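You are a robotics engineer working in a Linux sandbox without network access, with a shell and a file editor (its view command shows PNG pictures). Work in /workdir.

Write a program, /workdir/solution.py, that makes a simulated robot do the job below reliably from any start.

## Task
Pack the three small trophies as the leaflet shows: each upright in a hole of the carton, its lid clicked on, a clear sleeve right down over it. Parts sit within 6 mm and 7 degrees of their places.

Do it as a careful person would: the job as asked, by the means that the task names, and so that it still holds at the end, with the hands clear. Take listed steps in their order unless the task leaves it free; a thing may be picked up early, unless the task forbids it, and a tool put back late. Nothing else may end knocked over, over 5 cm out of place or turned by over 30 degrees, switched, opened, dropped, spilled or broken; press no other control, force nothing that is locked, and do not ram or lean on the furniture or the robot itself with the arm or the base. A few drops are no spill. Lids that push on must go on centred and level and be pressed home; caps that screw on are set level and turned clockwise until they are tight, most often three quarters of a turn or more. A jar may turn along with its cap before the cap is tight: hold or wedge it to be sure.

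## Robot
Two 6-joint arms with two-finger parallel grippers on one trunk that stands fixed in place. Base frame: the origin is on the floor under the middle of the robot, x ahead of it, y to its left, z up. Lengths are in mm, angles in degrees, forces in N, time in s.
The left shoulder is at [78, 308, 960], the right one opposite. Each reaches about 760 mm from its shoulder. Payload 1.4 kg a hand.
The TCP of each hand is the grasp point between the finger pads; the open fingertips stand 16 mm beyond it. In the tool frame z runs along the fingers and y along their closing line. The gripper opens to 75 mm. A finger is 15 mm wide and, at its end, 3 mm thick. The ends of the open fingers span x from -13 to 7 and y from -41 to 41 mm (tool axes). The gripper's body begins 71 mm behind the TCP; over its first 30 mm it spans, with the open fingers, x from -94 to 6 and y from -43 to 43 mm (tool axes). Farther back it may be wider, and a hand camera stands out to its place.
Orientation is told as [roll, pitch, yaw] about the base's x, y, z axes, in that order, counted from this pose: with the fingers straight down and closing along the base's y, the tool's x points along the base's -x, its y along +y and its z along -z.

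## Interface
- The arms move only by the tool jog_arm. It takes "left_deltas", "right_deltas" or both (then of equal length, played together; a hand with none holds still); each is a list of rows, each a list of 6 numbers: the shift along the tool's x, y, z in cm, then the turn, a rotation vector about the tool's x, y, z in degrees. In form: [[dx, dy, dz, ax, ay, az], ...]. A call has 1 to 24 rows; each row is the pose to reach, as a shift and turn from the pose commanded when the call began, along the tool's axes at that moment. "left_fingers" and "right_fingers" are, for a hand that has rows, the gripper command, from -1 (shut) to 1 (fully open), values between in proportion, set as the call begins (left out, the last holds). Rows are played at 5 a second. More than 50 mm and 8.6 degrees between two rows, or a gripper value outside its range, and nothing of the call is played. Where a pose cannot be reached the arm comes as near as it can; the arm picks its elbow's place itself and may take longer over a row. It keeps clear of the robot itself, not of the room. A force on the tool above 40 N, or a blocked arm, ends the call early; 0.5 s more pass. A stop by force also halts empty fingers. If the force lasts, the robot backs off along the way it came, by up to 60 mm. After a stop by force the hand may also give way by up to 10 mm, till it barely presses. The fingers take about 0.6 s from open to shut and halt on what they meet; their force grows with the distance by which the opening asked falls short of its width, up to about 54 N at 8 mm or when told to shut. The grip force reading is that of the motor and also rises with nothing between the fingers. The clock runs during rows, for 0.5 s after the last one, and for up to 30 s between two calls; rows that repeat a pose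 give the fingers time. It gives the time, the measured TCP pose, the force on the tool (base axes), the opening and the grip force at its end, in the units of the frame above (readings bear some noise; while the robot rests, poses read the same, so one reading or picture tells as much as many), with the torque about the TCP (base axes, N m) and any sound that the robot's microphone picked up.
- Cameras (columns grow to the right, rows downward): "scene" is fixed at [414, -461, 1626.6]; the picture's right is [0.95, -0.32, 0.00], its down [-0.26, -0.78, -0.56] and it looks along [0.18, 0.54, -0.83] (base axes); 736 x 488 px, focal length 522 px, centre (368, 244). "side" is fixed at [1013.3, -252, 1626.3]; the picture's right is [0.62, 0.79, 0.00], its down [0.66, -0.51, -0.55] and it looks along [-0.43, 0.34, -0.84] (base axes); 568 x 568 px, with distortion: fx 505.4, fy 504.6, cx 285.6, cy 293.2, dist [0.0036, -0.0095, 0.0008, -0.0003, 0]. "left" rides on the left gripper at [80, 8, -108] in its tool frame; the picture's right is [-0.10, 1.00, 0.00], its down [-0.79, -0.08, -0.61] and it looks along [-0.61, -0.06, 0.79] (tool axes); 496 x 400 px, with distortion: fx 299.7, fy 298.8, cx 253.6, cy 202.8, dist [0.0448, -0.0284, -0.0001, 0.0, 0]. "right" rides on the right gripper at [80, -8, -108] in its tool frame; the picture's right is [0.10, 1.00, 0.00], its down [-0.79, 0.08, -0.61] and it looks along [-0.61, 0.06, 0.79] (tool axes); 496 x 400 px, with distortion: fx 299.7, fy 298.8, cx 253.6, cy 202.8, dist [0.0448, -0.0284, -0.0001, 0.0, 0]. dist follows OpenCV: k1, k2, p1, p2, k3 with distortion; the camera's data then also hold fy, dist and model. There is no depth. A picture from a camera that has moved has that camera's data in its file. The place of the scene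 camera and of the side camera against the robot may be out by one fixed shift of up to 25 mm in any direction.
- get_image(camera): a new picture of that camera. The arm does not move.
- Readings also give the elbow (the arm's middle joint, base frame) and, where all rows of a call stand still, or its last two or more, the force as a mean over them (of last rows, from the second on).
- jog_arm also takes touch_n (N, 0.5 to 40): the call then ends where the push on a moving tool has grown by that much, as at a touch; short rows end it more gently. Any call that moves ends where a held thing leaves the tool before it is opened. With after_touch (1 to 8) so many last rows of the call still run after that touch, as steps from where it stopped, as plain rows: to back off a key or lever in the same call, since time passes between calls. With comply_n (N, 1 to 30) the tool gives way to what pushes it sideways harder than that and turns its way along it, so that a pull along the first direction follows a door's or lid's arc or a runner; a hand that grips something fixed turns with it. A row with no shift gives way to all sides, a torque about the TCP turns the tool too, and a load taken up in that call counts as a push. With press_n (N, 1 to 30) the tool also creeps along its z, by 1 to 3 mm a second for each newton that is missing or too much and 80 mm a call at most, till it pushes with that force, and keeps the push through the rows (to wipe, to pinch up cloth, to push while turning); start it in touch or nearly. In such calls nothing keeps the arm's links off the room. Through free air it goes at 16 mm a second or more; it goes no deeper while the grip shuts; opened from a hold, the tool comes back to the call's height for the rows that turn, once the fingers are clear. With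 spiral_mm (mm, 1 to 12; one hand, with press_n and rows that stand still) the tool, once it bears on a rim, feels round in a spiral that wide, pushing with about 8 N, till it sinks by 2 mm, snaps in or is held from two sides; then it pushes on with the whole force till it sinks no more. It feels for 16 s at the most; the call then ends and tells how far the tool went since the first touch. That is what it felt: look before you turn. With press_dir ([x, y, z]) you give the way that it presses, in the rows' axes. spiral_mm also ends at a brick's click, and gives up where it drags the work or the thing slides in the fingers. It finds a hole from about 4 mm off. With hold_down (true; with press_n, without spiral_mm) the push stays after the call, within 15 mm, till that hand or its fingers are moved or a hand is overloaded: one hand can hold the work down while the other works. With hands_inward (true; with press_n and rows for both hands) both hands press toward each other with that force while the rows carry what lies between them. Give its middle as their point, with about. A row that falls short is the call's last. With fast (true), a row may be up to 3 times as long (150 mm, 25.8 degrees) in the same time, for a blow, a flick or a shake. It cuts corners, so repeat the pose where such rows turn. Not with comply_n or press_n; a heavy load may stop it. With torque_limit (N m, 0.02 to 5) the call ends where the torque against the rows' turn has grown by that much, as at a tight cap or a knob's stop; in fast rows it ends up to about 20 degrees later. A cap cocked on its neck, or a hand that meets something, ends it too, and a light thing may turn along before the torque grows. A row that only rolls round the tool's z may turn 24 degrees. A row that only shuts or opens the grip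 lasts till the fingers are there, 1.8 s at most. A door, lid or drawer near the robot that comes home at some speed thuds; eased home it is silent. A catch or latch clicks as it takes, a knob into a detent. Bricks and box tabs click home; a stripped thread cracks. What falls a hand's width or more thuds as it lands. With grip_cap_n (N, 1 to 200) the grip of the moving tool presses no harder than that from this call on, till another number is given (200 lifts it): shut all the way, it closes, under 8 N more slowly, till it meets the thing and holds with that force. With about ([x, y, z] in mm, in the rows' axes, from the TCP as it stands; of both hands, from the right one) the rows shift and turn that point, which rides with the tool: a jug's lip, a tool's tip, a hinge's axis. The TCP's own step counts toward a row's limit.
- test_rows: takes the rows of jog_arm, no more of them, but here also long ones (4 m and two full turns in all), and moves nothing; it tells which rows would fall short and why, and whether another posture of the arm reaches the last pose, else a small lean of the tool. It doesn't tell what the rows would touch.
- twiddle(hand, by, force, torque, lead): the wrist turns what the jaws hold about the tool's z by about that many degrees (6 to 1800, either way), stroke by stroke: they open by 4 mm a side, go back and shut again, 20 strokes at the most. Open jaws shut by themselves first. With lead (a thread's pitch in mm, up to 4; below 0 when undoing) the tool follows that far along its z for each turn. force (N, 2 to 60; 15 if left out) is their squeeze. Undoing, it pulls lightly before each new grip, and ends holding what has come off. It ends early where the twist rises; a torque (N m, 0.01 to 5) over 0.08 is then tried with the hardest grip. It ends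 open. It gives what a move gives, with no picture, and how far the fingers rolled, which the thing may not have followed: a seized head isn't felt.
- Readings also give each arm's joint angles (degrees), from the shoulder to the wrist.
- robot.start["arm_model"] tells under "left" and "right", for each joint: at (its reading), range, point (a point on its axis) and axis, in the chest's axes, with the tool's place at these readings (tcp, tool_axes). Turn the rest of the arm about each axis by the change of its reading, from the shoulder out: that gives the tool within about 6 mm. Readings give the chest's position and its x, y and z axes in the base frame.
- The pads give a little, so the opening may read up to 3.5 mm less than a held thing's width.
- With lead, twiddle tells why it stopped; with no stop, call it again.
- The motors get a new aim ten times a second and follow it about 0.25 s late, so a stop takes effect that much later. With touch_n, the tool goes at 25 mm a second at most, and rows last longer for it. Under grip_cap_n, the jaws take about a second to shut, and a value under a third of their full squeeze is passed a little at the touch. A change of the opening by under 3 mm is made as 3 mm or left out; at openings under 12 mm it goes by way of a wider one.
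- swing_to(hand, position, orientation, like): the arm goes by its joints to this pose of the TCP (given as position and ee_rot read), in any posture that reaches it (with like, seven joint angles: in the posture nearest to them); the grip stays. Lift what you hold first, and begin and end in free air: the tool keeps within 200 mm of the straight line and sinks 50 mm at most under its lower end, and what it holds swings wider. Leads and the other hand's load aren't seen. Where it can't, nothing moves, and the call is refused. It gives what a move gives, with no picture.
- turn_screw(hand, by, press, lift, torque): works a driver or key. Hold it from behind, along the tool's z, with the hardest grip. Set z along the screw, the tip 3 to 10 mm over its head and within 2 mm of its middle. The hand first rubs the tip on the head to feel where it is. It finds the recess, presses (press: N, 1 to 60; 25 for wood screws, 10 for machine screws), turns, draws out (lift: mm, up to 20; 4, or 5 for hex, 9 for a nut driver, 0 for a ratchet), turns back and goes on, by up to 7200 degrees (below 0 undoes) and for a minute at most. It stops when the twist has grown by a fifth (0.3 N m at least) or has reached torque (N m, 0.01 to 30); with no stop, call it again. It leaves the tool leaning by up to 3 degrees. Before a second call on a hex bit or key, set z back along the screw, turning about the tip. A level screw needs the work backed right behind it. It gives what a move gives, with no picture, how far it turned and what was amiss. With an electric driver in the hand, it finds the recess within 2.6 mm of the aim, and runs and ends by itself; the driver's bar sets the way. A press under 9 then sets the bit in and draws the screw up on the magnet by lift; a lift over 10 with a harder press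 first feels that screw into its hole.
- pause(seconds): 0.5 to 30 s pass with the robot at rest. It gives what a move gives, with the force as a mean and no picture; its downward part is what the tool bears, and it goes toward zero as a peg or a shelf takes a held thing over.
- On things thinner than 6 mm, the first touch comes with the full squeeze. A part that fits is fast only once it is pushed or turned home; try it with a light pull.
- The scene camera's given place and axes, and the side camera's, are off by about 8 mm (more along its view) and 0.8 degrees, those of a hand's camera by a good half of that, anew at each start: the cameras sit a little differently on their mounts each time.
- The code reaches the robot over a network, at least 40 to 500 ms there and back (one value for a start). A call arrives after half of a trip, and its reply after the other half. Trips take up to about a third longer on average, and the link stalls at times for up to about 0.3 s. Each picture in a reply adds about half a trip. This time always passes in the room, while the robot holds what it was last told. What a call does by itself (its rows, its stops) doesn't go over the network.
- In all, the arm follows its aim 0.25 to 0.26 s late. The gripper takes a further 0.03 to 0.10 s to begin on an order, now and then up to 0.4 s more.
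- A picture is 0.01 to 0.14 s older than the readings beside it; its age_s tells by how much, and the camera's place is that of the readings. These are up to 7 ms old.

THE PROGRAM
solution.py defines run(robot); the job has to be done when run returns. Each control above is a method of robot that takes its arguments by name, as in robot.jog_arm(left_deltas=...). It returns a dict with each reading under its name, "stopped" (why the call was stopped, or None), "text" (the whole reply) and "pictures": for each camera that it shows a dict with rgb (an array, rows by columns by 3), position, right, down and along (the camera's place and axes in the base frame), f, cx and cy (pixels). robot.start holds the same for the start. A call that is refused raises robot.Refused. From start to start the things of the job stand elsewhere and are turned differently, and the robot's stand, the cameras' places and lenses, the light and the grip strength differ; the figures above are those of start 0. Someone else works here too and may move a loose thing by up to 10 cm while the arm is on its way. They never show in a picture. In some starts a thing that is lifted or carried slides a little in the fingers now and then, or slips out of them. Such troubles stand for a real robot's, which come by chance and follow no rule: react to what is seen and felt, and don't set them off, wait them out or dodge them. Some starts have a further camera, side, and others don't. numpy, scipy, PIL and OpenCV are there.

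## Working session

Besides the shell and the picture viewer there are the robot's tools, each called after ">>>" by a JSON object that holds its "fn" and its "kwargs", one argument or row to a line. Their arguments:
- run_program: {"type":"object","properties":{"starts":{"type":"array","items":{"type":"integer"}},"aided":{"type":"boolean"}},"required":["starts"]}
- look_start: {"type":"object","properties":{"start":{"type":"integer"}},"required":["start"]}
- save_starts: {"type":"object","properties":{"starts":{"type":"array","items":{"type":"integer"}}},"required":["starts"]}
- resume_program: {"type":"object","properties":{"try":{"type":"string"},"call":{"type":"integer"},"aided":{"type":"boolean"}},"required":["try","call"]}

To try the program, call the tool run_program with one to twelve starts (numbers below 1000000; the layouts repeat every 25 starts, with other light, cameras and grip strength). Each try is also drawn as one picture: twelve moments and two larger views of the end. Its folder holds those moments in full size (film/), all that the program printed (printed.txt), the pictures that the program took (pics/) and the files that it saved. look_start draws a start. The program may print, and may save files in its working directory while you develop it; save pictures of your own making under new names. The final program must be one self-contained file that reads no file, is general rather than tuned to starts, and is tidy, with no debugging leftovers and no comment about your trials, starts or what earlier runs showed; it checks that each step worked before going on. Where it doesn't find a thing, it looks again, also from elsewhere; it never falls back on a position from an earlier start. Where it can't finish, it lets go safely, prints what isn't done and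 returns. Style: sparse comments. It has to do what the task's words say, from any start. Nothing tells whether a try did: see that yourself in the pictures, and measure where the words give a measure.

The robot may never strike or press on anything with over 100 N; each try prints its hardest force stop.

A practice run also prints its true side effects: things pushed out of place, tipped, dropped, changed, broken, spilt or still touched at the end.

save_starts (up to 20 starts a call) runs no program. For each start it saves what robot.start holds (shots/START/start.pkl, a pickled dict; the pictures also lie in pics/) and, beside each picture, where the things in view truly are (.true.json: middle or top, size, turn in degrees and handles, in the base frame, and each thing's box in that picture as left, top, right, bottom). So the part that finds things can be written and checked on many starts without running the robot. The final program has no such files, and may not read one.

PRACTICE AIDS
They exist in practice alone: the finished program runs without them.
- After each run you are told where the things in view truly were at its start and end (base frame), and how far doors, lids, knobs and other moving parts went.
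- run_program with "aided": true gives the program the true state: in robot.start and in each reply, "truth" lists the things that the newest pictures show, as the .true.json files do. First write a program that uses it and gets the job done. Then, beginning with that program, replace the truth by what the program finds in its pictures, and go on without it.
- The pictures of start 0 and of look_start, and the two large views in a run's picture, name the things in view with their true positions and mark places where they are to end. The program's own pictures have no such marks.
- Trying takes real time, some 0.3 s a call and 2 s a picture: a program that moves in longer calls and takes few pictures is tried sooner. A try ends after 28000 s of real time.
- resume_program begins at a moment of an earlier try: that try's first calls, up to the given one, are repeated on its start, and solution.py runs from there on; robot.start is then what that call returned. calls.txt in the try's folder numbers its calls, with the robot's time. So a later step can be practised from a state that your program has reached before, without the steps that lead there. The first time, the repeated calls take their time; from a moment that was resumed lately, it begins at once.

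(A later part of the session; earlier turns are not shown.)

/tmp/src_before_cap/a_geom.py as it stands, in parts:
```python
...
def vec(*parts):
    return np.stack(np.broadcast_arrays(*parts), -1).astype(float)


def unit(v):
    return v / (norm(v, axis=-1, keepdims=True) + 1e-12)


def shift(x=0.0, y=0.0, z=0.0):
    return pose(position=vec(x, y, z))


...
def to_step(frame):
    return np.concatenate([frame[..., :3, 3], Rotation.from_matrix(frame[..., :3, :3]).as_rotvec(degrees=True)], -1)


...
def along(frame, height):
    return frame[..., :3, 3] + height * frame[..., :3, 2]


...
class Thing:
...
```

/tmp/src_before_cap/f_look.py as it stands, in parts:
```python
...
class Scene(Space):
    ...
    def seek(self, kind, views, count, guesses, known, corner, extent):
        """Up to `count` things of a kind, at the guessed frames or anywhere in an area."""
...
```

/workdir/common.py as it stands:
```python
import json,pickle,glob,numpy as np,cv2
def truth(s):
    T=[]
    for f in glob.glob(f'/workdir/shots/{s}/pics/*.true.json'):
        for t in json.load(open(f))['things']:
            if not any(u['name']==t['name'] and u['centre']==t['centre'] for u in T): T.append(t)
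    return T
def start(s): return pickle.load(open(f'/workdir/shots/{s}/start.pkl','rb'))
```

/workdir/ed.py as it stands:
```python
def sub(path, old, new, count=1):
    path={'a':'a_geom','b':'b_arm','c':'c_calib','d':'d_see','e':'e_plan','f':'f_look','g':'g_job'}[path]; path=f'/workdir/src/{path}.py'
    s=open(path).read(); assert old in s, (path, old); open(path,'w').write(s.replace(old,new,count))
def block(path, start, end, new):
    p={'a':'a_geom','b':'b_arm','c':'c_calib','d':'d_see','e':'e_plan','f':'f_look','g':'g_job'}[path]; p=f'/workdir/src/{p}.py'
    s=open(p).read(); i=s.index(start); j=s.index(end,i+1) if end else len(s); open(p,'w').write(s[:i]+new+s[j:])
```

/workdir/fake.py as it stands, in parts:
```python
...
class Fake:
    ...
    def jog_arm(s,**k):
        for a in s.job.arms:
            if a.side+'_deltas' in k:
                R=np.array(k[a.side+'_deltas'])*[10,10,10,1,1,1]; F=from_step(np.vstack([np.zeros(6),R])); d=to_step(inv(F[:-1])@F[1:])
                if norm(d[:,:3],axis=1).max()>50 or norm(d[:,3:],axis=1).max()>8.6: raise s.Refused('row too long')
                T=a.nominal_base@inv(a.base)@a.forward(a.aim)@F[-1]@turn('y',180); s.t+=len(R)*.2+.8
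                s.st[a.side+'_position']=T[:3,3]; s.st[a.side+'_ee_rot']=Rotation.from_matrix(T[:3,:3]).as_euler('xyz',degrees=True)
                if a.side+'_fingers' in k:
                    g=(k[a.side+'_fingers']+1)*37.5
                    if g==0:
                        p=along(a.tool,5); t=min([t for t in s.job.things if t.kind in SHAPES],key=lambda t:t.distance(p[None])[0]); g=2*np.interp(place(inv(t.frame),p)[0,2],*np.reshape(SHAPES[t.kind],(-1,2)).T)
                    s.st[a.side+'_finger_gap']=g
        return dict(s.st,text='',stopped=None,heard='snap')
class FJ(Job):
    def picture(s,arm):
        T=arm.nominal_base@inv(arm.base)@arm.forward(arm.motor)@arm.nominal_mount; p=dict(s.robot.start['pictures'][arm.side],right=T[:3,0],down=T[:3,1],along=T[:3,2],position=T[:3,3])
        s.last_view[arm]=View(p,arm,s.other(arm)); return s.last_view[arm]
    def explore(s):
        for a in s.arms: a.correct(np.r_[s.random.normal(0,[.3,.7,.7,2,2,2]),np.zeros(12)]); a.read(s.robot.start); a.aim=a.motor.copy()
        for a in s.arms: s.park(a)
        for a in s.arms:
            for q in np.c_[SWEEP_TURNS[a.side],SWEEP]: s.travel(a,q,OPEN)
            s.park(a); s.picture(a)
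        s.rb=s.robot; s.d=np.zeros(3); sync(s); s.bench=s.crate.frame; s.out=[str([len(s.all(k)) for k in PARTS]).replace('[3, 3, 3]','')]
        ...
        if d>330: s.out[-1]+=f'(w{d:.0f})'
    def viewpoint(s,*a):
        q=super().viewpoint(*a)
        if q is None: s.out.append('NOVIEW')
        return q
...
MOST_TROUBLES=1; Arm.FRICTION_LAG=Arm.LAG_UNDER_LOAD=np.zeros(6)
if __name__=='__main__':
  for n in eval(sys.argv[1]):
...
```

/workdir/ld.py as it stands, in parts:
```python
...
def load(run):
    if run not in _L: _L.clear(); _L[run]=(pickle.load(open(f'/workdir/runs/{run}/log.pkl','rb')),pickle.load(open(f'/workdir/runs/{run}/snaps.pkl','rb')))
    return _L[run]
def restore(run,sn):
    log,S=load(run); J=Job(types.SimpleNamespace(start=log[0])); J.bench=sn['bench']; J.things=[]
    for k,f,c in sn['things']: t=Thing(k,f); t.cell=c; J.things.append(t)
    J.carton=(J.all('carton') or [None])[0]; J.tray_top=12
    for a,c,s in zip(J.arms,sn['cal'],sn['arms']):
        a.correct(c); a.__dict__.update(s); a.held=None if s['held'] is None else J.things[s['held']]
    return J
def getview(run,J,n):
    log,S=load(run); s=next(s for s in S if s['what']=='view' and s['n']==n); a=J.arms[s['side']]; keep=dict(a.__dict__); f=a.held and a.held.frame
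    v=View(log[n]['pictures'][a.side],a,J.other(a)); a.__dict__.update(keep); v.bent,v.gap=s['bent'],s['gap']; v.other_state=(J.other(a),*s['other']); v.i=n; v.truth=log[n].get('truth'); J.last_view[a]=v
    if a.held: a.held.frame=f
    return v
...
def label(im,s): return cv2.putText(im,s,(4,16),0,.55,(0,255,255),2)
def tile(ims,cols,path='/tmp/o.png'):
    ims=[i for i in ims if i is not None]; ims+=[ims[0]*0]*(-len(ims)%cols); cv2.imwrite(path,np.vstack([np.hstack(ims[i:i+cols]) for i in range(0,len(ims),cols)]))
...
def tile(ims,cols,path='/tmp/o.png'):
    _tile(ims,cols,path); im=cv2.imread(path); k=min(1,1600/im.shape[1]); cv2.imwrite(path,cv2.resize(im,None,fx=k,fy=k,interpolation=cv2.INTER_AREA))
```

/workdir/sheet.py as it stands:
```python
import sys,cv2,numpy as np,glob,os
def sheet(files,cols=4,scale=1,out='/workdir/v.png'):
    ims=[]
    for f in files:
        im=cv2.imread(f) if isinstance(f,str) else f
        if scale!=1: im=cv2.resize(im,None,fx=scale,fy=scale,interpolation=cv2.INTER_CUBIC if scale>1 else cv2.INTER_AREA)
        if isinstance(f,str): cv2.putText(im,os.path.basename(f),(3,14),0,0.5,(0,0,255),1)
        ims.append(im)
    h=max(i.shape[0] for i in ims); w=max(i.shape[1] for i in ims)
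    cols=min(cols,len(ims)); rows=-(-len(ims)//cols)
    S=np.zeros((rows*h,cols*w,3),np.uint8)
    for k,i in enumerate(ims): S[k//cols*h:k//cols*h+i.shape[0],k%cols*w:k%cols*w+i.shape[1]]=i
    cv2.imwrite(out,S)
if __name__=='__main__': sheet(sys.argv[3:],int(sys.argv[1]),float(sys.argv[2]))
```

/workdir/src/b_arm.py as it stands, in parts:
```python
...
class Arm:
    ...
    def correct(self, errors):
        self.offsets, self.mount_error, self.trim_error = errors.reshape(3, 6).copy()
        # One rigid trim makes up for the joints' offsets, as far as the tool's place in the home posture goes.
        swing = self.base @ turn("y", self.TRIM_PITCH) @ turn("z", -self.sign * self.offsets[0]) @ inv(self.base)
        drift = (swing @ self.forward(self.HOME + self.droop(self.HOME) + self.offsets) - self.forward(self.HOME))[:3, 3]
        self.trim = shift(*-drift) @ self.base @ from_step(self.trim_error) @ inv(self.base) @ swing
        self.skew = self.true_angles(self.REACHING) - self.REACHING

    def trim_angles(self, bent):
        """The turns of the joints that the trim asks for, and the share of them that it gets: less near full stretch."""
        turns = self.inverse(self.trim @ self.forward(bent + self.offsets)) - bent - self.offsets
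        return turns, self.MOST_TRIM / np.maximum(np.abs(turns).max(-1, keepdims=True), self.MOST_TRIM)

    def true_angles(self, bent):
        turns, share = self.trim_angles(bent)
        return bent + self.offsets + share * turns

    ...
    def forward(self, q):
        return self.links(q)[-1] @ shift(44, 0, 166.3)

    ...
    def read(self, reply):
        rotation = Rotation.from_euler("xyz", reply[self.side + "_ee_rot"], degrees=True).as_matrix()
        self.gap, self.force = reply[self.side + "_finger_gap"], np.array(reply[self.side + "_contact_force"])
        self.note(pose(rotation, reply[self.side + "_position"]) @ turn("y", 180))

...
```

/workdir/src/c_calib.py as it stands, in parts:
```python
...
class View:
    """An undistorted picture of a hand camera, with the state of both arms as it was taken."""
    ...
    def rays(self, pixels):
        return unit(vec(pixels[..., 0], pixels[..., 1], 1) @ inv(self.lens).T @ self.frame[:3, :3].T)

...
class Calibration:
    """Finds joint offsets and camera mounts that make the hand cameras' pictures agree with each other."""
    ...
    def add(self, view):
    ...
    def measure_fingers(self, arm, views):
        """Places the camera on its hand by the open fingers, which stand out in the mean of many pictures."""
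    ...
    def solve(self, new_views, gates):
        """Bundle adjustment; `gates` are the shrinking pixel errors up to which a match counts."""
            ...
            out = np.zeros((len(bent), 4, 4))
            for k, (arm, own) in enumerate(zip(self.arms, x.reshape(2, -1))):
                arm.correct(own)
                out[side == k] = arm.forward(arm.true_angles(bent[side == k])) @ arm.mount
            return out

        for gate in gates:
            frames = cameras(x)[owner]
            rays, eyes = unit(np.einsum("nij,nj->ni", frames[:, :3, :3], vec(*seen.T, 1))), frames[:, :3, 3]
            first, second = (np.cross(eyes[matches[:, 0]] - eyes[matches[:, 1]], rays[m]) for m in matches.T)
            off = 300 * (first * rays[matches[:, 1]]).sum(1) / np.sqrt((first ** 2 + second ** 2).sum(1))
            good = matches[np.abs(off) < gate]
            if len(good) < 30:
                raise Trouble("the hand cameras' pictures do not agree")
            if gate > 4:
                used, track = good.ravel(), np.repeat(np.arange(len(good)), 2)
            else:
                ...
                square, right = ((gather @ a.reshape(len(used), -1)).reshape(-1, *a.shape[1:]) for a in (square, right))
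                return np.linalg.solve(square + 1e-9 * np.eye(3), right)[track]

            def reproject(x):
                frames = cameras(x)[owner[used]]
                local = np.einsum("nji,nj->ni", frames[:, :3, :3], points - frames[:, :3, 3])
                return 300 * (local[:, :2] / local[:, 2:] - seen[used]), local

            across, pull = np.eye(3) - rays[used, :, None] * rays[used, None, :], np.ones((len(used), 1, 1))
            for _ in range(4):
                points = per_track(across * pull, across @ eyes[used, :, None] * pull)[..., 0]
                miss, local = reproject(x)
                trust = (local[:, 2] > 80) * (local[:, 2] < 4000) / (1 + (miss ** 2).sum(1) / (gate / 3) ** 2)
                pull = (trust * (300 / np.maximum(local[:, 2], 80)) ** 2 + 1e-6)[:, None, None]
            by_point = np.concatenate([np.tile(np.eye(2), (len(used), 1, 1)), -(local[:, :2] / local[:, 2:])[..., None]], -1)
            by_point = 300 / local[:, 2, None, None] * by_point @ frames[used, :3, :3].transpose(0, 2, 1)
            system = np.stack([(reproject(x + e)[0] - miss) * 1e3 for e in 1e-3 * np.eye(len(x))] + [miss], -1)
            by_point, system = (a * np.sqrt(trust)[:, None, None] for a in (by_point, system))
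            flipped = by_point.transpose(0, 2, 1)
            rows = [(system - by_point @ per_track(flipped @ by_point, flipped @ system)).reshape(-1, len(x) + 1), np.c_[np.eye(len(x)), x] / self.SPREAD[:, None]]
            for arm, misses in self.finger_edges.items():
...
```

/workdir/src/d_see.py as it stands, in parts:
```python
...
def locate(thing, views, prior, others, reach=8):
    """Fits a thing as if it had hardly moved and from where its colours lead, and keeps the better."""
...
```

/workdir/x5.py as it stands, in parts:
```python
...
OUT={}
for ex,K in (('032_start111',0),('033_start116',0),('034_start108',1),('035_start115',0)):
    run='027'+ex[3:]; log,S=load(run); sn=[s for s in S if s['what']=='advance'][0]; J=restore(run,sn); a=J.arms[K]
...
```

```bash
cd /workdir; diff <(cat /tmp/src_before_cap/*.py) <(cat src/*.py)
```

```text
165,166c165,166
<     HOME = np.array([0, 8, 94, 78, 90, 0.0])
<     BASE_PITCH = -0.9
---
>     HOME, REACHING = np.array([[0, 8, 94, 78, 90, 0.0], [15, 45, 70, 50, 90, 0]])
>     TRIM_PITCH, MOST_TRIM = -0.6, 7.5
180,181c180
<         self.base = self.nominal_base = shift(*model["point"][0][:2], round(robot.start["chest position"][2]))
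<         self.offsets, self.mount_error, self.base_error, self.slack = np.zeros((4, 6))
---
>         self.base = shift(*model["point"][0][:2], round(robot.start["chest position"][2]))
183c182,183
<         self.snapped, self.balked = False, []
---
>         self.slack, self.snapped, self.balked = np.zeros(6), False, []
>         self.correct(np.zeros(18))
189,195c189,209
<         self.offsets, self.mount_error, self.base_error = errors.reshape(3, 6).copy()
<         self.base = self.nominal_base
<         read = self.forward(self.HOME)
<         self.base = self.nominal_base @ turn("y", self.BASE_PITCH)
<         # The readings are about right for the place of the tool in the home posture, though not for its turn.
<         drift = (self.forward(self.HOME + self.droop(self.HOME) + self.offsets) - read)[:3, 3]
<         self.base = shift(*-drift) @ self.base @ from_step(self.base_error)
---
>         self.offsets, self.mount_error, self.trim_error = errors.reshape(3, 6).copy()
>         # One rigid trim makes up for the joints' offsets, as far as the tool's place in the home posture goes.
>         swing = self.base @ turn("y", self.TRIM_PITCH) @ turn("z", -self.sign * self.offsets[0]) @ inv(self.base)
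>         drift = (swing @ self.forward(self.HOME + self.droop(self.HOME) + self.offsets) - self.forward(self.HOME))[:3, 3]
>         self.trim = shift(*-drift) @ self.base @ from_step(self.trim_error) @ inv(self.base) @ swing
>         self.skew = self.true_angles(self.REACHING) - self.REACHING
> 
>     def trim_angles(self, bent):
>         """The turns of the joints that the trim asks for, and the share of them that it gets: less near full stretch."""
>         turns = self.inverse(self.trim @ self.forward(bent + self.offsets)) - bent - self.offsets
>         return turns, self.MOST_TRIM / np.maximum(np.abs(turns).max(-1, keepdims=True), self.MOST_TRIM)
> 
>     def true_angles(self, bent):
>         turns, share = self.trim_angles(bent)
>         return bent + self.offsets + share * turns
> 
>     def bent_for(self, q):
>         bent = q - self.skew
>         for _ in range(5):
>             bent = bent + q - self.true_angles(bent)
>         return bent
227,228c241,242
<         low = np.maximum(self.limits[:, 0] + self.offsets + 3, [-80, -50, 27, -90, 20, -180])
<         high = np.minimum(self.limits[:, 1] + self.offsets - 3, [95, 180, 165, 180, 160, 180])
---
>         low = np.maximum(self.limits[:, 0] + np.maximum(self.skew, 0) + 3, [-80, -50, 27, -90, 20, -180])
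>         high = np.minimum(self.limits[:, 1] + np.minimum(self.skew, 0) - 3, [95, 180, 165, 180, 160, 180])
248c262
<         return q - self.offsets - self.droop(q) + lag * np.tanh((q - before) / 0.3)
---
>         return self.bent_for(q) - self.droop(q - self.skew) + lag * np.tanh((q - before) / 0.3)
256c270
<         motor = self.inverse(self.base @ inv(self.nominal_base) @ tool)
---
>         motor = self.inverse(tool)
266c280
<         return self.bent + self.offsets
---
>         return self.true_angles(self.bent)
432c446,451
<         return self.arm.forward(self.bent + self.arm.offsets) @ self.arm.mount
---
>         return self.arm.forward(self.arm.true_angles(self.bent)) @ self.arm.mount
> 
>     @property
>     def doubt(self):
>         """How far the camera may be from where it is reckoned."""
>         return 0.85 + 6 * (1 - self.arm.trim_angles(self.bent)[1][0])
437c456
<         return arm, bent + arm.offsets, gap
---
>         return arm, arm.true_angles(bent), gap
442c461
<         view.bent, view.gap, view.other_state = q - self.arm.offsets, gap, (other, other.bent, other.gap)
---
>         view.bent, view.gap, view.other_state = self.arm.bent_for(q), gap, (other, other.bent, other.gap)
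514c533
<     SPREAD = np.tile([0.5, 1, 1, 5, 5, 5, 6, 6, 10, 0.6, 0.6, 0.6, 5, 8, 5, 0.2, 0.2, 0.01], 2)
---
>     SPREAD = np.tile([1.7, 1, 1, 5, 5, 5, 6, 6, 10, 0.6, 0.6, 0.6, 5, 8, 5, 0.2, 0.2, 0.5], 2)
584c603
<         x = np.concatenate([np.r_[arm.offsets, arm.mount_error, arm.base_error] for arm in self.arms])
---
>         x = np.concatenate([np.r_[arm.offsets, arm.mount_error, arm.trim_error] for arm in self.arms])
590c609
<                 out[side == k] = arm.forward(bent[side == k] + arm.offsets) @ arm.mount
---
>                 out[side == k] = arm.forward(arm.true_angles(bent[side == k])) @ arm.mount
786c805,806
<     spread = np.concatenate([p[2] for p in priors] + [[0.01] * 3 + swells] + [[1.2] * 3 + swells] * (len(views) - 1))
---
>     doubts = [0.01] + [np.hypot(views[0].doubt, view.doubt) for view in views[1:]]
>     spread = np.concatenate([p[2] for p in priors] + [[doubt] * 3 + swells for doubt in doubts])
```

```bash
cd /workdir && python3 - <<'E'
s=open('fake.py').read()
s=s.replace("a.nominal_base@inv(a.base)@","").replace("arm.nominal_base@inv(arm.base)@","").replace("def viewpoint(s,*a):\n        q=super().viewpoint(*a)","def viewpoint(s,*a,**k):\n        q=super().viewpoint(*a,**k)").replace("[.3,.7,.7,2,2,2]","[1.3,.7,.7,2,2,2]")
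open('fake.py','w').write(s)
E
cat > cal3.py <<'E'
# cal3.py: calibrate on the first survey (+ some stretched views of an experiment), then show each experiment view's camera shift
exec(open('ld.py').read())
from scipy.optimize import least_squares
from multiprocessing import Pool
def first_views(run):
    log,S=load(run); sn=[s for s in S if s['what']=='advance'][0]; J=restore(run,sn)
    V=[getview(run,J,s['n']) for s in S if s['what']=='view' and s['n']<=sn['n']]
    for a in J.arms: a.correct(np.zeros(18))
    return J,V
def exp_views(run,J):
    log=pickle.load(open(f'/workdir/runs/{run}/log.pkl','rb')); V=[]
    for i,r in enumerate(log):
        if 'clock' in r:
            for a in J.arms: a.read(r)
        if 'tag' in r:
            c=list(r['pictures'])[0]; k=c=='right'; v=View(r['pictures'][c],J.arms[k],J.arms[1-k]); v.i=i; V.append(v)
    return V
def calibrate(J,V,extra=()):
    for a in J.arms: a.correct(np.zeros(18))
    C=Calibration(J.arms)
    for a in J.arms: C.measure_fingers(a,[v for v in V[:12] if v.arm is a])
    C.solve(V[:12],[60,30,12,6,3,2]); r=C.solve(V[12:]+list(extra),[24,12,6,3,2,1.5,1.5]); return C,r
def vecs(J): return [np.r_[a.offsets,a.mount_error,a.trim_error] for a in J.arms]
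def one(e):
    run='027_'+e[4:]; J,V=first_views(run); X=exp_views(e,J); out=[e]
    C,r=calibrate(J,V,X); ref=np.array([v.frame for v in X]); out.append(f'all {r} {vecs(J)[J.arms.index(X[0].arm)][[0,1,2,3,4,5,12,13,14,15,16,17]]}')
    el=np.array([v.arm.true_angles(v.bent)[2] for v in X]); o=np.argsort(-el)
    out.append(f'   elbow {el[o][-14:].round()}')
    for name,idx in (('none',[]),('48',[np.abs(el-48).argmin()]),('48,40',[np.abs(el-k).argmin() for k in (48,40)]),('3',list({np.abs(el-k).argmin() for k in (48,38,33)}))):
        C,r=calibrate(J,V,[X[i] for i in idx]); F=np.array([v.frame for v in X])
        p=along(ref,250); d=along(F,250)-p; d-=np.median(d[el>70],0); n=norm(d,axis=1)
        out.append(f'{name:6} {vecs(J)[J.arms.index(X[0].arm)][[0,12,13,14,17]]} mid {np.median(n[el>60]):.1f} max {n[el>60].max():.1f} end {n[o][-14:].round(1)}')
    return '\n'.join(out)
if __name__=='__main__':
    print('\n'.join(Pool(2).map(one,['032_start111','033_start116','034_start108','035_start115'],1)))
E
time OMP_NUM_THREADS=1 OPENBLAS_NUM_THREADS=1 python3 cal3.py
```

```text
032_start111
all (np.float64(0.5426610075716428), np.float64(4455.223326682444)) [ 0.87 -0.93  0.25  5.77 -1.08  1.17 -4.02 -1.76  4.52  0.12  0.13  0.46]
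   elbow [55. 54. 52. 50. 47. 44. 44. 41. 39. 36. 36. 35. 31. 31.]
none   [ 1.43 -0.18  5.68  1.59  0.15] mid 0.3 max 9.1 end [ 5.1  8.5  2.2  3.9  4.7  3.   6.4 11.3  8.8  4.5  4.1 10.3 10.3 10.2]
48     [2.19 0.61 7.9  1.05 0.14] mid 0.4 max 13.6 end [ 8.  13.8  2.7  5.7  7.4  4.4  9.7 18.9 11.8  6.5  5.2 17.4 17.2 17. ]
48,40  [1.8  0.04 6.54 1.73 0.32] mid 0.4 max 11.7 end [ 7.2 11.7  2.2  5.4  6.8  3.1  7.3 16.  10.5  4.7  5.4 14.6 14.4 14.3]
3      [  1.54 -17.12  -0.09  24.82   0.92] mid 1.4 max 6.3 end [10.3 13.1  8.6  9.9 10.9  8.1  8.5 14.3  8.7 11.1 11.8 14.7 14.4 14.5]
033_start116
all (np.float64(0.5540965438877101), np.float64(6890.109478512246)) [ 0.67 -0.35  0.07 -4.12 -0.13 -1.56  0.3   0.38  3.15  0.07 -0.26  0.09]
   elbow [54. 54. 54. 49. 48. 48. 47. 46. 43. 43. 41. 38. 38. 37.]
none   [ 0.   -0.76 -1.74  1.06  0.26] mid 1.2 max 3.5 end [2.5 2.8 2.7 3.8 4.1 4.3 4.4 3.1 2.9 3.4 4.2 4.6 5.  4.6]
48     [ 0.96  0.57 -2.96  3.33  0.19] mid 1.1 max 3.1 end [1.8 1.4 1.9 1.4 1.5 1.5 1.6 1.5 1.6 0.9 1.1 1.  1.  0.9]
48,40  [ 0.94  1.13 -3.    2.34  0.22] mid 1.1 max 3.5 end [1.6 1.2 1.7 1.2 1.3 1.3 1.4 1.5 1.6 0.9 1.2 1.1 1.1 1.1]
3      [ 1.02  0.2  -3.88  3.45  0.23] mid 1.1 max 3.1 end [1.7 1.3 1.7 1.3 1.5 1.5 1.6 1.5 1.8 1.  1.2 1.1 1.1 1.1]
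034_start108
all (np.float64(0.6273972786555727), np.float64(9835.304967535365)) [-2.68 -0.92 -0.26 -3.71 -1.95 -3.55  0.94  3.53  1.65  0.03 -0.03 -0.16]
   elbow [57. 55. 55. 53. 50. 50. 49. 48. 46. 46. 43. 42. 41. 41.]
none   [-0.41 -0.64 -3.74 -0.79 -0.24] mid 1.6 max 5.8 end [ 7.   5.8  6.1  8.6  7.8  8.8  7.3  7.7  8.3  9.7 13.2 11.6 15.2 15.8]
48     [-2.49  4.54  1.96  1.55 -0.01] mid 1.1 max 3.0 end [4.7 2.6 2.4 4.2 2.8 3.3 2.3 1.3 2.5 3.5 3.3 2.8 4.1 3.6]
48,40  [-2.41  2.33  4.26  2.72 -0.1 ] mid 1.0 max 2.7 end [1.  1.5 2.2 1.3 1.  0.9 1.1 1.3 1.5 2.4 0.5 1.6 1.6 1.5]
3      [-2.4   2.26  4.35  2.74 -0.1 ] mid 1.0 max 2.8 end [1.  1.5 2.2 1.3 0.9 0.9 1.1 1.3 1.5 2.3 0.5 1.6 1.5 1.4]
035_start115
all (np.float64(0.5460532825411588), np.float64(7487.555127594049)) [ 0.   -0.03  0.59 -0.77  2.65 -1.06 -2.26  2.53 -1.19  0.03 -0.34 -0.42]
   elbow [46. 46. 46. 43. 41. 41. 39. 38. 38. 33. 33. 32. 32. 31.]
none   [ 0.   -2.11  2.17 -0.43 -0.36] mid 0.4 max 1.1 end [0.5 0.3 0.6 0.4 0.4 0.5 0.3 0.6 0.3 0.5 0.3 0.5 0.6 0.3]
48     [ 0.   -2.12  2.23 -0.45 -0.36] mid 0.4 max 1.1 end [0.5 0.3 0.6 0.4 0.4 0.5 0.3 0.6 0.3 0.5 0.3 0.6 0.6 0.3]
48,40  [ 0.   -2.1   2.35 -0.46 -0.36] mid 0.3 max 1.1 end [0.5 0.3 0.6 0.4 0.4 0.5 0.3 0.6 0.3 0.6 0.3 0.6 0.6 0.3]
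3      [ 0.   -2.19  2.29 -0.78 -0.37] mid 0.3 max 1.0 end [0.5 0.4 0.5 0.3 0.5 0.4 0.4 0.5 0.3 0.5 0.3 0.5 0.5 0.3]
real	0m40.712s
user	1m17.174s
sys	0m1.898s
```

```bash
cd /workdir && cat > cal4.py <<'E'
exec(open('cal3.py').read().split("def one(")[0])
def per_view(C,X,prior=(3,3,3,3,3,3)):
    V=C.views; M=np.vstack(C.matches); owner=np.repeat(np.arange(len(V)),[len(v.spots) for v in V])
    seen=np.vstack([(v.spots-v.lens[:2,2])/np.diag(v.lens)[:2] for v in V]); loc=unit(vec(*seen.T,1)); E=np.zeros((len(V),6)); N=np.zeros(len(V),int)
    Q=[v.arm.true_angles(v.bent) for v in V]; fr=lambda i,e:V[i].arm.forward(Q[i]+e)@V[i].arm.mount
    good=np.array([v.arm.trim_angles(v.bent)[1][0]==1 for v in V]); F=np.array([v.frame for v in V])
    for i,v in enumerate(V):
        if v not in X: continue
        m=np.vstack([M[owner[M[:,0]]==i],M[owner[M[:,1]]==i][:,::-1]]); m=m[good[owner[m[:,1]]]]; N[i]=len(m)
        if len(m)<30: continue
        o=owner[m[:,1]]; r2=np.einsum('nij,nj->ni',F[o,:3,:3],loc[m[:,1]])
        for sc in (15,6,2,1):
            def res(e):
                f=fr(i,e); r1=loc[m[:,0]]@f[:3,:3].T; b=f[:3,3]-F[o,:3,3]; a1,a2=np.cross(b,r1),np.cross(b,r2)
                d=300*(a1*r2).sum(1)/np.sqrt((a1**2+a2**2).sum(1)); return np.r_[np.sign(d)*np.sqrt(np.log1p((d/sc)**2)),e/prior]
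            E[i]=least_squares(res,E[i]).x
    return [(v,N[i],E[i],along(fr(i,E[i]),250)-along(F[i],250)) for i,v in enumerate(V) if v in X]
if __name__=='__main__':
    e=sys.argv[1]; J,V=first_views('027_'+e[4:]); X=exp_views(e,J); C,r=calibrate(J,V,[x for x in X if x.bent[2]>float(sys.argv[2])]); print(r,vecs(J)[J.arms.index(X[0].arm)], to_step(X[0].arm.trim))
    for x in X:
        if x not in C.views: C.add(x)
    for v,n,e,d in per_view(C,X):
        t,s=v.arm.trim_angles(v.bent)
        if v.bent[2]<75: print(n,v.bent.round(),'ask',t.round(1),s.round(2),'got',(t*s+e).round(1),'d',d.round(1))
E
OMP_NUM_THREADS=1 python3 cal4.py 032_start111 70
```

```text
(np.float64(0.43379473008751324), np.float64(3610.380043548763)) [ 0.83 -1.07  0.49  5.56 -1.06  1.34 -2.24  2.13  9.31  0.04  0.41  0.08 -4.58 -1.94  5.84  0.36  0.24  0.52] [34.95  7.05 -4.19  0.36 -0.37  1.35]
285 [ 30.  31.  73.  48.  74. -86.] ask [-2.8  4.7 -7.2  2.8 -0.1 -1.6] [1.] got [-2.6  6.7 -8.2  1.6 -0.8 -0.7] d [ 5.  -8.2 -7.4]
389 [31. 47. 71. 41. 71. 56.] ask [-2.8  4.9 -8.5  4.1  0.1 -1.6] [0.88] got [-2.7  3.9 -6.7  3.1 -0.  -1.7] d [0.4 1.5 0.2]
227 [24. 38. 69. 56. 48. 97.] ask [-2.5  5.6 -9.2  4.6  0.2 -1.7] [0.81] got [-2.1  4.9 -7.7  3.7  0.1 -1.5] d [ 0.5 -0.3 -1.5]
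398 [28. 43. 66. 63. 74.  2.] ask [-2.7  5.4 -9.2  4.   0.4 -1.4] [0.82] got [-2.1  4.6 -8.6  4.5  0.7 -0.8] d [-0.6  1.   2.4]
163 [32. 48. 65. 59. 81. 72.] ask [-2.9  5.2 -9.1  4.1  0.4 -1.6] [0.82] got [-2.   3.9 -6.9  3.   1.3 -0.6] d [0.  1.3 0.3]
126 [ 28.  48.  63.  51.  52. -93.] ask [ -2.6   6.1 -10.9   5.8   0.2  -1.8] [0.69] got [-2.5  2.9 -8.   7.1  1.  -2.2] d [-2.3 11.   8.5]
303 [21. 55. 61. 50. 45. 51.] ask [ -2.4   6.8 -12.9   7.    0.3  -1.6] [0.58] got [-0.7  2.  -3.5  0.3  1.  -0.4] d [-1.2 -3.5 -1.1]
112 [36. 51. 60. 61. 75. 89.] ask [ -3.    5.6 -10.    4.8   0.4  -1.7] [0.75] got [-1.2  3.7 -6.7  2.9  2.   0.3] d [-0.8 -0.1 -0.4]
319 [32. 52. 57. 54. 72. 80.] ask [ -2.8   6.3 -11.5   5.6   0.2  -1.6] [0.65] got [-1.4  3.4 -6.4  3.1  0.7 -0.8] d [-2.  -0.2  0.4]
373 [ 31.  54.  55.  62.  70. -27.] ask [ -2.8   6.9 -12.6   6.2   0.4  -1.6] [0.59] got [-1.9  3.4 -6.2  2.9  0.3 -0.8] d [1.  2.1 0.2]
683 [36. 45. 52. 62. 77. 57.] ask [ -2.9   6.6 -11.4   5.2   0.   -1.7] [0.66] got [-1.3  4.6 -8.   3.9  0.9 -1. ] d [-1.9 -0.6 -1.3]
292 [43. 54. 51. 61. 92. 86.] ask [ -3.1   6.  -10.9   4.8   0.2  -1.8] [0.69] got [-2.3  4.2 -8.1  4.2  0.  -1.3] d [-0.7  1.4  2.3]
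253 [23. 61. 49. 60. 38. 80.] ask [ -2.4  10.8 -21.2  11.6   0.4  -1.9] [0.35] got [-0.5  3.  -6.2  3.4  0.7  0. ] d [-2.7 -0.5 -0.4]
113 [ 45.  55.  47.  58.  96. -87.] ask [ -3.1   6.6 -11.9   5.2   0.   -1.8] [0.63] got [-2.9  2.9 -4.7  1.4 -1.2 -1.9] d [ 1.9  4.  -1.9]
265 [ 41.  52.  44.  65.  83. -80.] ask [ -3.    8.2 -15.1   7.    0.1  -1.8] [0.5] got [-1.4  4.5 -8.1  4.   0.3 -0.4] d [-0.4  0.3 -1.6]
242 [27. 63. 43. 62. 65. 71.] ask [ -2.6  14.9 -29.4  15.    0.3  -1.4] [0.25] got [ 0.8  2.6 -7.1  4.5  3.4  1. ] d [-3.   2.2  4.3]
219 [40. 58. 44. 63. 80. 97.] ask [ -3.    9.2 -17.3   8.4   0.2  -1.7] [0.43] got [ 0.2  3.2 -3.9  0.5  4.1 -0.2] d [ 3.2  2.6 -9.5]
310 [ 38.  62.  38.  62.  83. -28.] ask [ -2.9  12.6 -24.5  12.1   0.2  -1.6] [0.31] got [-0.6  2.9 -7.   4.6  0.9  0. ] d [-3.2  3.9  3.8]
284 [ 38.  62.  39.  62.  82. -28.] ask [ -2.9  13.  -25.4  12.5   0.2  -1.6] [0.3] got [-0.8  2.7 -6.1  3.9  0.4 -0.3] d [-2.7  3.8  2.7]
```

```bash
cd /workdir && PYTHONPATH=. python3 - <<'E'
from ed import *
sub('c','''            across, pull = np.eye(3) - rays[used, :, None] * rays[used, None, :], np.ones((len(used), 1, 1))
''','''            across, pull = np.eye(3) - rays[used, :, None] * rays[used, None, :], np.ones((len(used), 1, 1))
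            doubts = np.maximum([view.doubt for view in self.views], 1)[owner[used]]
''')
sub('c','''(local[:, 2] < 4000) / (1 + (miss ** 2).sum(1) / (gate / 3) ** 2)''','''(local[:, 2] < 4000) / (1 + (miss ** 2).sum(1) / (gate / 3) ** 2) / doubts ** 2''')
E
time OMP_NUM_THREADS=1 OPENBLAS_NUM_THREADS=1 python3 cal3.py | cut -c1-190; python3 - <<'E'
exec(open('/workdir/cal3.py').read().split("def one(")[0])
J,V=first_views('027_start111'); X=exp_views('032_start111',J)
tile([label(v.rgb[...,::-1].copy(),str(v.bent.round())) for v in X[-16:-4]],4)
E
```

```text
032_start111
all (np.float64(0.5430470464455903), np.float64(3837.535770659234)) [ 0.7  -1.03  0.44  5.6  -1.06  1.37 -3.64 -0.49  5.32  0.24  0.14  0.46]
   elbow [56. 54. 52. 50. 48. 45. 44. 42. 40. 37. 36. 36. 32. 31.]
none   [ 2.11  0.93  8.05 -0.02  0.31] mid 0.4 max 12.8 end [ 7.4 14.   2.9  5.5  7.1  5.6  9.1 19.4 11.4  7.3  5.  18.3 17.5 17.4]
48     [ 2.43  1.07  6.04 -0.12  0.26] mid 0.6 max 13.1 end [10.  15.9  3.3  8.6 10.3  2.4  4.2 22.2  7.1  3.6  9.2 19.6 19.1 18.8]
48,40  [2.4  1.03 8.4  0.32 0.24] mid 0.5 max 14.1 end [ 8.8 15.8  2.6  6.5  8.5  5.3  9.2 22.1 11.2  6.9  5.6 20.3 19.7 19.5]
3      [ 2.25  1.09  4.8  -0.19  0.31] mid 0.7 max 12.0 end [10.  15.   4.5  9.  10.5  2.7  2.5 21.2  3.7  4.7 10.3 18.  17.5 17.3]
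033_start116
all (np.float64(0.5632642533440267), np.float64(6127.937844077942)) [ 0.72 -0.34  0.07 -4.14 -0.14 -1.53  0.19  0.01  3.89  0.07 -0.2   0.1 ]
   elbow [54. 54. 54. 49. 48. 48. 47. 46. 43. 43. 41. 38. 38. 37.]
none   [ 0.   -0.76 -1.75  1.06  0.26] mid 1.1 max 3.4 end [2.7 3.1 3.  3.9 4.3 4.4 4.5 3.2 3.  3.7 4.2 4.8 5.1 4.8]
48     [ 0.94  0.94 -2.02  3.05  0.21] mid 1.0 max 2.9 end [1.7 1.3 1.9 1.4 1.4 1.4 1.5 1.3 1.  0.8 0.9 0.9 1.  0.9]
48,40  [ 0.86  0.91 -2.24  3.11  0.22] mid 1.1 max 2.9 end [1.6 1.2 1.8 1.4 1.5 1.5 1.6 1.3 1.  0.8 1.  0.8 0.7 0.6]
3      [ 0.99  0.78 -2.57  3.15  0.22] mid 1.0 max 3.0 end [1.6 1.3 1.9 1.3 1.4 1.4 1.5 1.3 1.2 0.8 0.9 0.9 1.1 1. ]
034_start108
all (np.float64(0.6561070400513052), np.float64(8518.671793698317)) [-2.69 -0.9  -0.24 -3.72 -1.95 -3.54  0.87  3.64  1.42 -0.05 -0.07 -0.17]
   elbow [57. 55. 55. 53. 50. 50. 49. 48. 46. 46. 43. 42. 41. 41.]
none   [ 0.33 -1.19 -1.18 -2.73 -0.32] mid 1.7 max 5.6 end [ 9.2  7.6  5.9 11.2  9.4 11.2  8.9  9.2 10.3 12.3 16.3 14.4 18.7 19.7]
48     [-2.23  3.88  1.72  1.46 -0.08] mid 1.0 max 2.8 end [4.1 2.2 1.8 3.8 2.4 3.3 1.7 1.  2.1 3.2 3.8 3.  4.7 4.3]
48,40  [-2.66  3.3   2.97  1.56 -0.08] mid 0.9 max 2.7 end [2.1 1.8 2.4 2.1 1.4 1.6 1.2 1.1 1.4 2.5 1.1 1.7 2.1 1.9]
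3      [-2.65  3.26  2.99  1.55 -0.08] mid 0.9 max 2.7 end [2.1 1.8 2.4 2.1 1.4 1.5 1.2 1.1 1.4 2.5 1.1 1.7 2.1 1.9]
035_start115
all (np.float64(0.5460606841352119), np.float64(7487.548015680508)) [ 0.   -0.03  0.59 -0.77  2.65 -1.06 -2.26  2.53 -1.19  0.03 -0.34 -0.42]
   elbow [46. 46. 46. 43. 41. 41. 39. 38. 38. 33. 33. 32. 32. 31.]
none   [ 0.   -2.11  2.17 -0.43 -0.36] mid 0.4 max 1.1 end [0.5 0.3 0.6 0.4 0.4 0.5 0.3 0.6 0.3 0.5 0.3 0.5 0.6 0.3]
48     [-0.   -2.12  2.23 -0.45 -0.36] mid 0.4 max 1.1 end [0.5 0.3 0.6 0.4 0.4 0.5 0.3 0.6 0.3 0.5 0.3 0.6 0.6 0.3]
48,40  [-0.   -2.1   2.35 -0.46 -0.36] mid 0.3 max 1.1 end [0.5 0.3 0.6 0.4 0.4 0.5 0.3 0.6 0.3 0.6 0.3 0.6 0.6 0.3]
3      [-0.   -2.19  2.29 -0.78 -0.37] mid 0.3 max 1.0 end [0.5 0.4 0.5 0.3 0.5 0.4 0.4 0.5 0.3 0.5 0.3 0.5 0.5 0.3]
real	0m41.620s
user	1m18.841s
sys	0m1.768s
```

View /tmp/o.png

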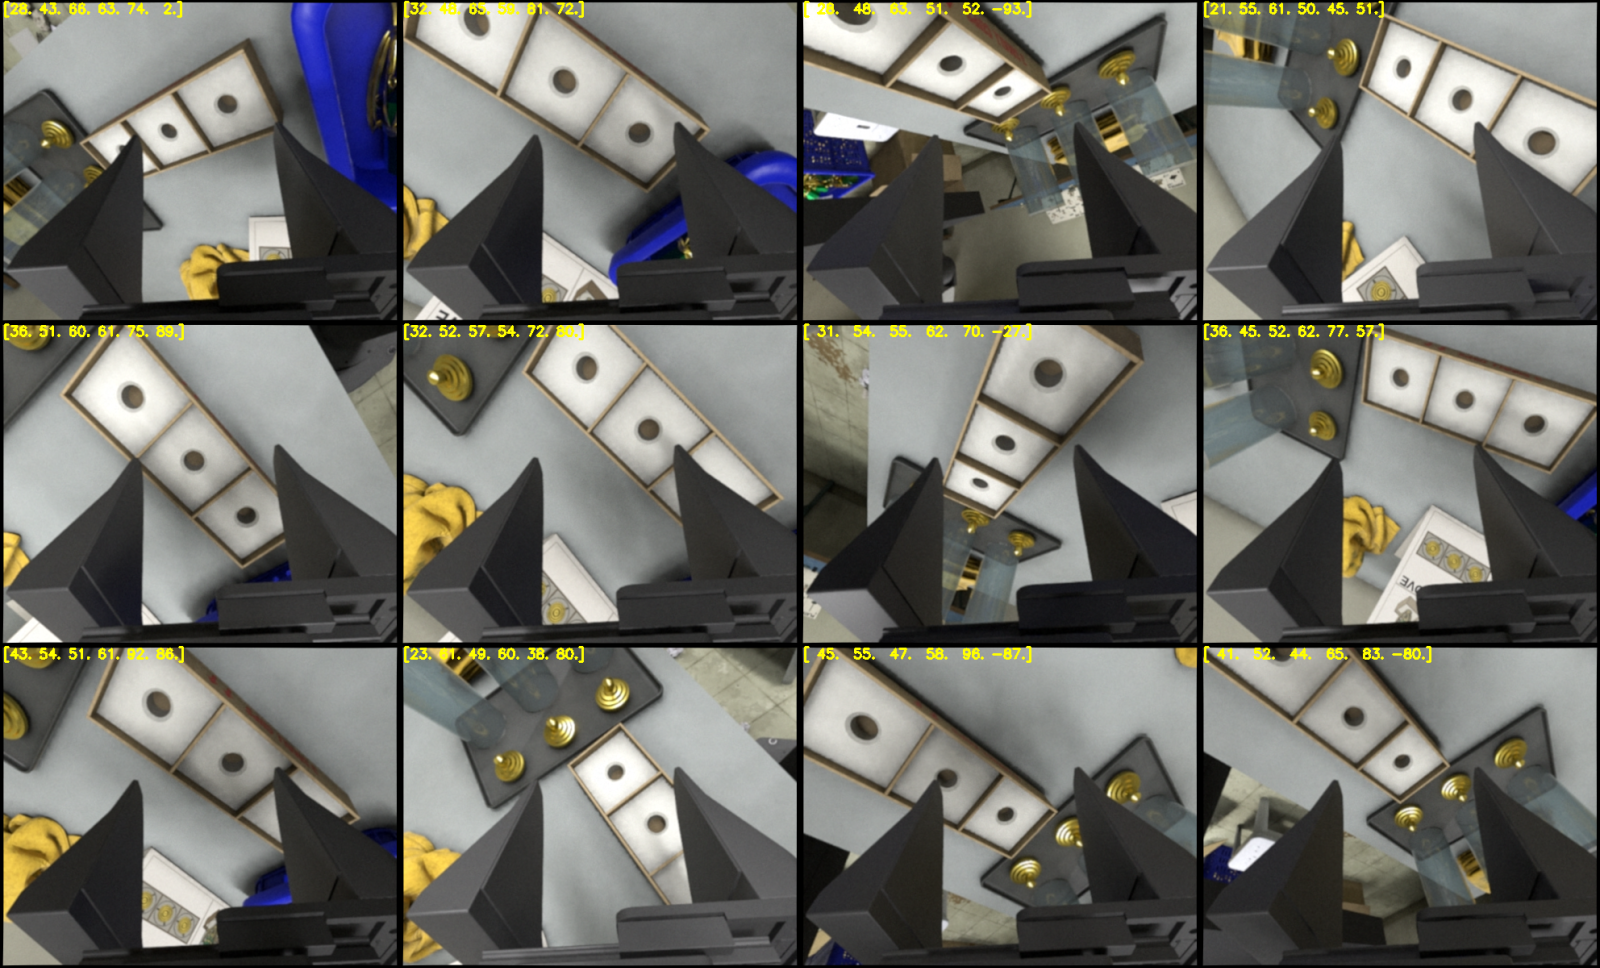

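```bash
cd /workdir && cat > cal5.py <<'E'
exec(open('cal3.py').read().split("def one(")[0])
def one(e):
    run='027_'+e[4:]; J,V=first_views(run); X=exp_views(e,J); out=[e]; k=J.arms.index(X[0].arm)
    C,r=calibrate(J,V,X); el=np.array([v.arm.true_angles(v.bent)[2] for v in X]); o=np.argsort(-el)
    for name,idx in (('all',range(len(X))),('none',[]),('48,40',[np.abs(el-k).argmin() for k in (48,40)])):
        C,r=calibrate(J,V,[X[i] for i in idx]); G=[x for x,a in zip(X,el) if a>75][::2]
        c=J.seek('carton',G,1,[],[],*J.area)[0]; f=c.frame; D=[]
        for v in X:
            t=Thing('carton',f); locate(t,[v],(f,shift(*f[:3,3]),[8,8,8,.2,.2,.5]),[]); D.append((t.frame-f)[:3,3] if t.evidence>1 else np.full(3,np.nan))
        D=np.array(D); out.append(f'{name:6} {vecs(J)[k][[0,12,13,14,17]]} mid {np.nanmedian(norm(D[el>70],axis=1)):.1f} end {norm(D,axis=1)[o][-18:].round(1)}')
    return '\n'.join(out)
print('\n'.join(Pool(2).map(one,['032_start111','033_start116','034_start108','035_start115'],1)))
E
time OMP_NUM_THREADS=1 OPENBLAS_NUM_THREADS=1 python3 cal5.py | cut -c1-200
```

```text
032_start111
all    [ 0.7  -3.64 -0.49  5.32  0.46] mid 1.5 end [1.3 1.1 0.8 1.4 2.4 2.2 2.  2.7 2.5 2.9 2.6 3.3 2.  3.  3.2 3.4 3.3 3.1]
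none   [ 2.11  0.93  8.05 -0.02  0.31] mid 2.1 end [ 2.3  4.7  1.9  3.3  7.2 11.2  4.5  5.2  7.4  8.  10.3 17.9 12.1  8.6  7.3 18.1 16.5 16.2]
48,40  [2.4  1.03 8.4  0.32 0.24] mid 1.9 end [ 2.1  5.8  2.1  2.9  8.9 13.1  4.1  5.8  8.8  7.5 10.1 20.4 11.7  7.9  8.  20.1 18.6 18.1]
033_start116
all    [0.72 0.19 0.01 3.89 0.1 ] mid 1.2 end [2.1 1.6 1.5 1.3 1.5 1.5 nan nan 1.  nan nan nan nan 1.8 nan 1.  1.9 1.7]
none   [ 0.   -0.76 -1.75  1.06  0.26] mid 1.7 end [3.  2.2 2.8 3.2 nan 3.1 nan nan 3.7 nan nan nan nan 2.2 nan 3.5 3.6 3. ]
48,40  [ 0.86  0.91 -2.24  3.11  0.22] mid 1.6 end [2.8 1.8 1.8 1.9 nan 2.3 nan nan 2.3 nan nan nan nan 2.  nan 1.1 1.4 1.6]
034_start108
all    [-2.69  0.87  3.64  1.42 -0.17] mid 0.7 end [1.6 2.4 nan 1.5 1.  1.5 1.8 1.2 1.3 1.5 0.8 1.9 1.2 0.8 0.7 1.4 1.9 nan]
none   [ 0.33 -1.19 -1.18 -2.73 -0.32] mid 1.5 end [ 5.6  5.1  nan  6.8  8.8  7.5  6.5 11.  10.3 11.   9.6  8.4 11.7 11.8 14.9 14.2 17.1  nan]
48,40  [-2.66  3.3   2.97  1.56 -0.08] mid 0.9 end [0.5 1.5 nan 1.4 1.8 0.9 0.5 2.6 2.4 1.7 1.3 0.9 1.4 1.6 2.  1.9 2.8 nan]
035_start115
all    [ 0.   -2.26  2.53 -1.19 -0.42] mid 1.0 end [1.4 1.2 nan 2.5 nan 1.1 1.  0.7 1.  nan nan 0.9 1.1 nan nan nan nan nan]
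none   [ 0.   -2.11  2.17 -0.43 -0.36] mid 1.0 end [1.8 0.9 nan 1.9 nan 1.1 1.6 0.3 0.8 nan nan 1.2 1.4 nan nan nan nan nan]
48,40  [-0.   -2.1   2.35 -0.46 -0.36] mid 1.1 end [1.7 0.9 nan 1.9 nan 1.1 1.6 0.4 0.8 nan nan 1.2 1.5 nan nan nan nan nan]
real	1m25.849s
user	2m41.526s
sys	0m3.501s
```

```bash
cd /workdir && cat > x1.py <<'E'
exec(open('cal4.py').read().split("if __name__=='__main__':\n    e=")[0])
J,V=first_views('027_start111'); X=exp_views('032_start111',J)
C,r=calibrate(J,V,X); good=vecs(J)
C,r=calibrate(J,V); bad=vecs(J); print(good,bad,sep='\n')
for cal in (good,bad):
    for a,c in zip(J.arms,cal): a.correct(c)
    for v,n,e,d in per_view(C,V):
        t,s=v.arm.trim_angles(v.bent)
        if s<1: print(v.i,v.arm.side,n,v.bent.round(),'ask',t.round(1),s.round(2),'e',(e).round(1),'d',d.round(1))
E
OMP_NUM_THREADS=1 python3 x1.py
```

```text
[array([ 0.7 , -1.03,  0.44,  5.6 , -1.06,  1.37, -2.13,  2.08,  9.39,  0.03,  0.38,  0.1 , -3.64, -0.49,  5.32,  0.24,  0.14,  0.46]), array([-0.  , -0.75, -0.38,  2.71,  0.58, -1.04,  2.96,  5.89,  0.27, -0.05,  0.02, -0.18, -4.65, -0.11,  7.01, -0.23, -0.01,  0.08])]
[array([ 2.11, -1.32,  0.27,  5.88, -1.06,  1.53, -2.1 ,  2.23,  9.3 ,  0.07,  0.4 ,  0.13,  0.93,  8.05, -0.02,  0.29,  0.17,  0.31]), array([-0.  , -0.79, -0.17,  2.56,  0.6 , -1.04,  2.99,  5.86,  0.18, -0.08,  0.01, -0.17, -1.19,  9.43,  1.75, -0.26, -0.07, -0.02])]
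30 left 288 [  7.  28.  78.  64. 102.   2.] ask [-1.9  5.1 -7.8  2.1  0.2 -0.8] [0.96] e [ 0.3 -0.7  1.4 -1.2  0.2  0.1] d [ 0.3 -1.3 -0.3]
34 left 70 [25. 39. 71. 51. 58. 23.] ask [-2.6  5.3 -8.9  4.3  0.  -1.8] [0.84] e [ 0.4 -0.1 -0.4  0.4  0.4  0.9] d [-1.  -1.4  2. ]
30 left 288 [  7.  28.  78.  64. 102.   2.] ask [-4.4  6.1 -7.7  0.8  0.2 -2. ] [0.97] e [ 0.3  0.1 -0.  -0.1  0.3  0.2] d [ 0.6 -1.2  0.1]
34 left 70 [25. 39. 71. 51. 58. 23.] ask [-5.1  6.1 -8.6  4.  -0.2 -3.2] [0.88] e [ 0.1 -0.2 -0.1  0.4  0.3  0.6] d [-0.6  0.9  1.2]
51 right 34 [ 48.  60.  63.   8.  81. -78.] ask [ 0.1  4.8 -8.9  3.9  0.5 -0.4] [0.84] e [ 0.5  1.  -1.5  0.1  0.8  0.6] d [ 0.9  5.3 -1. ]
```

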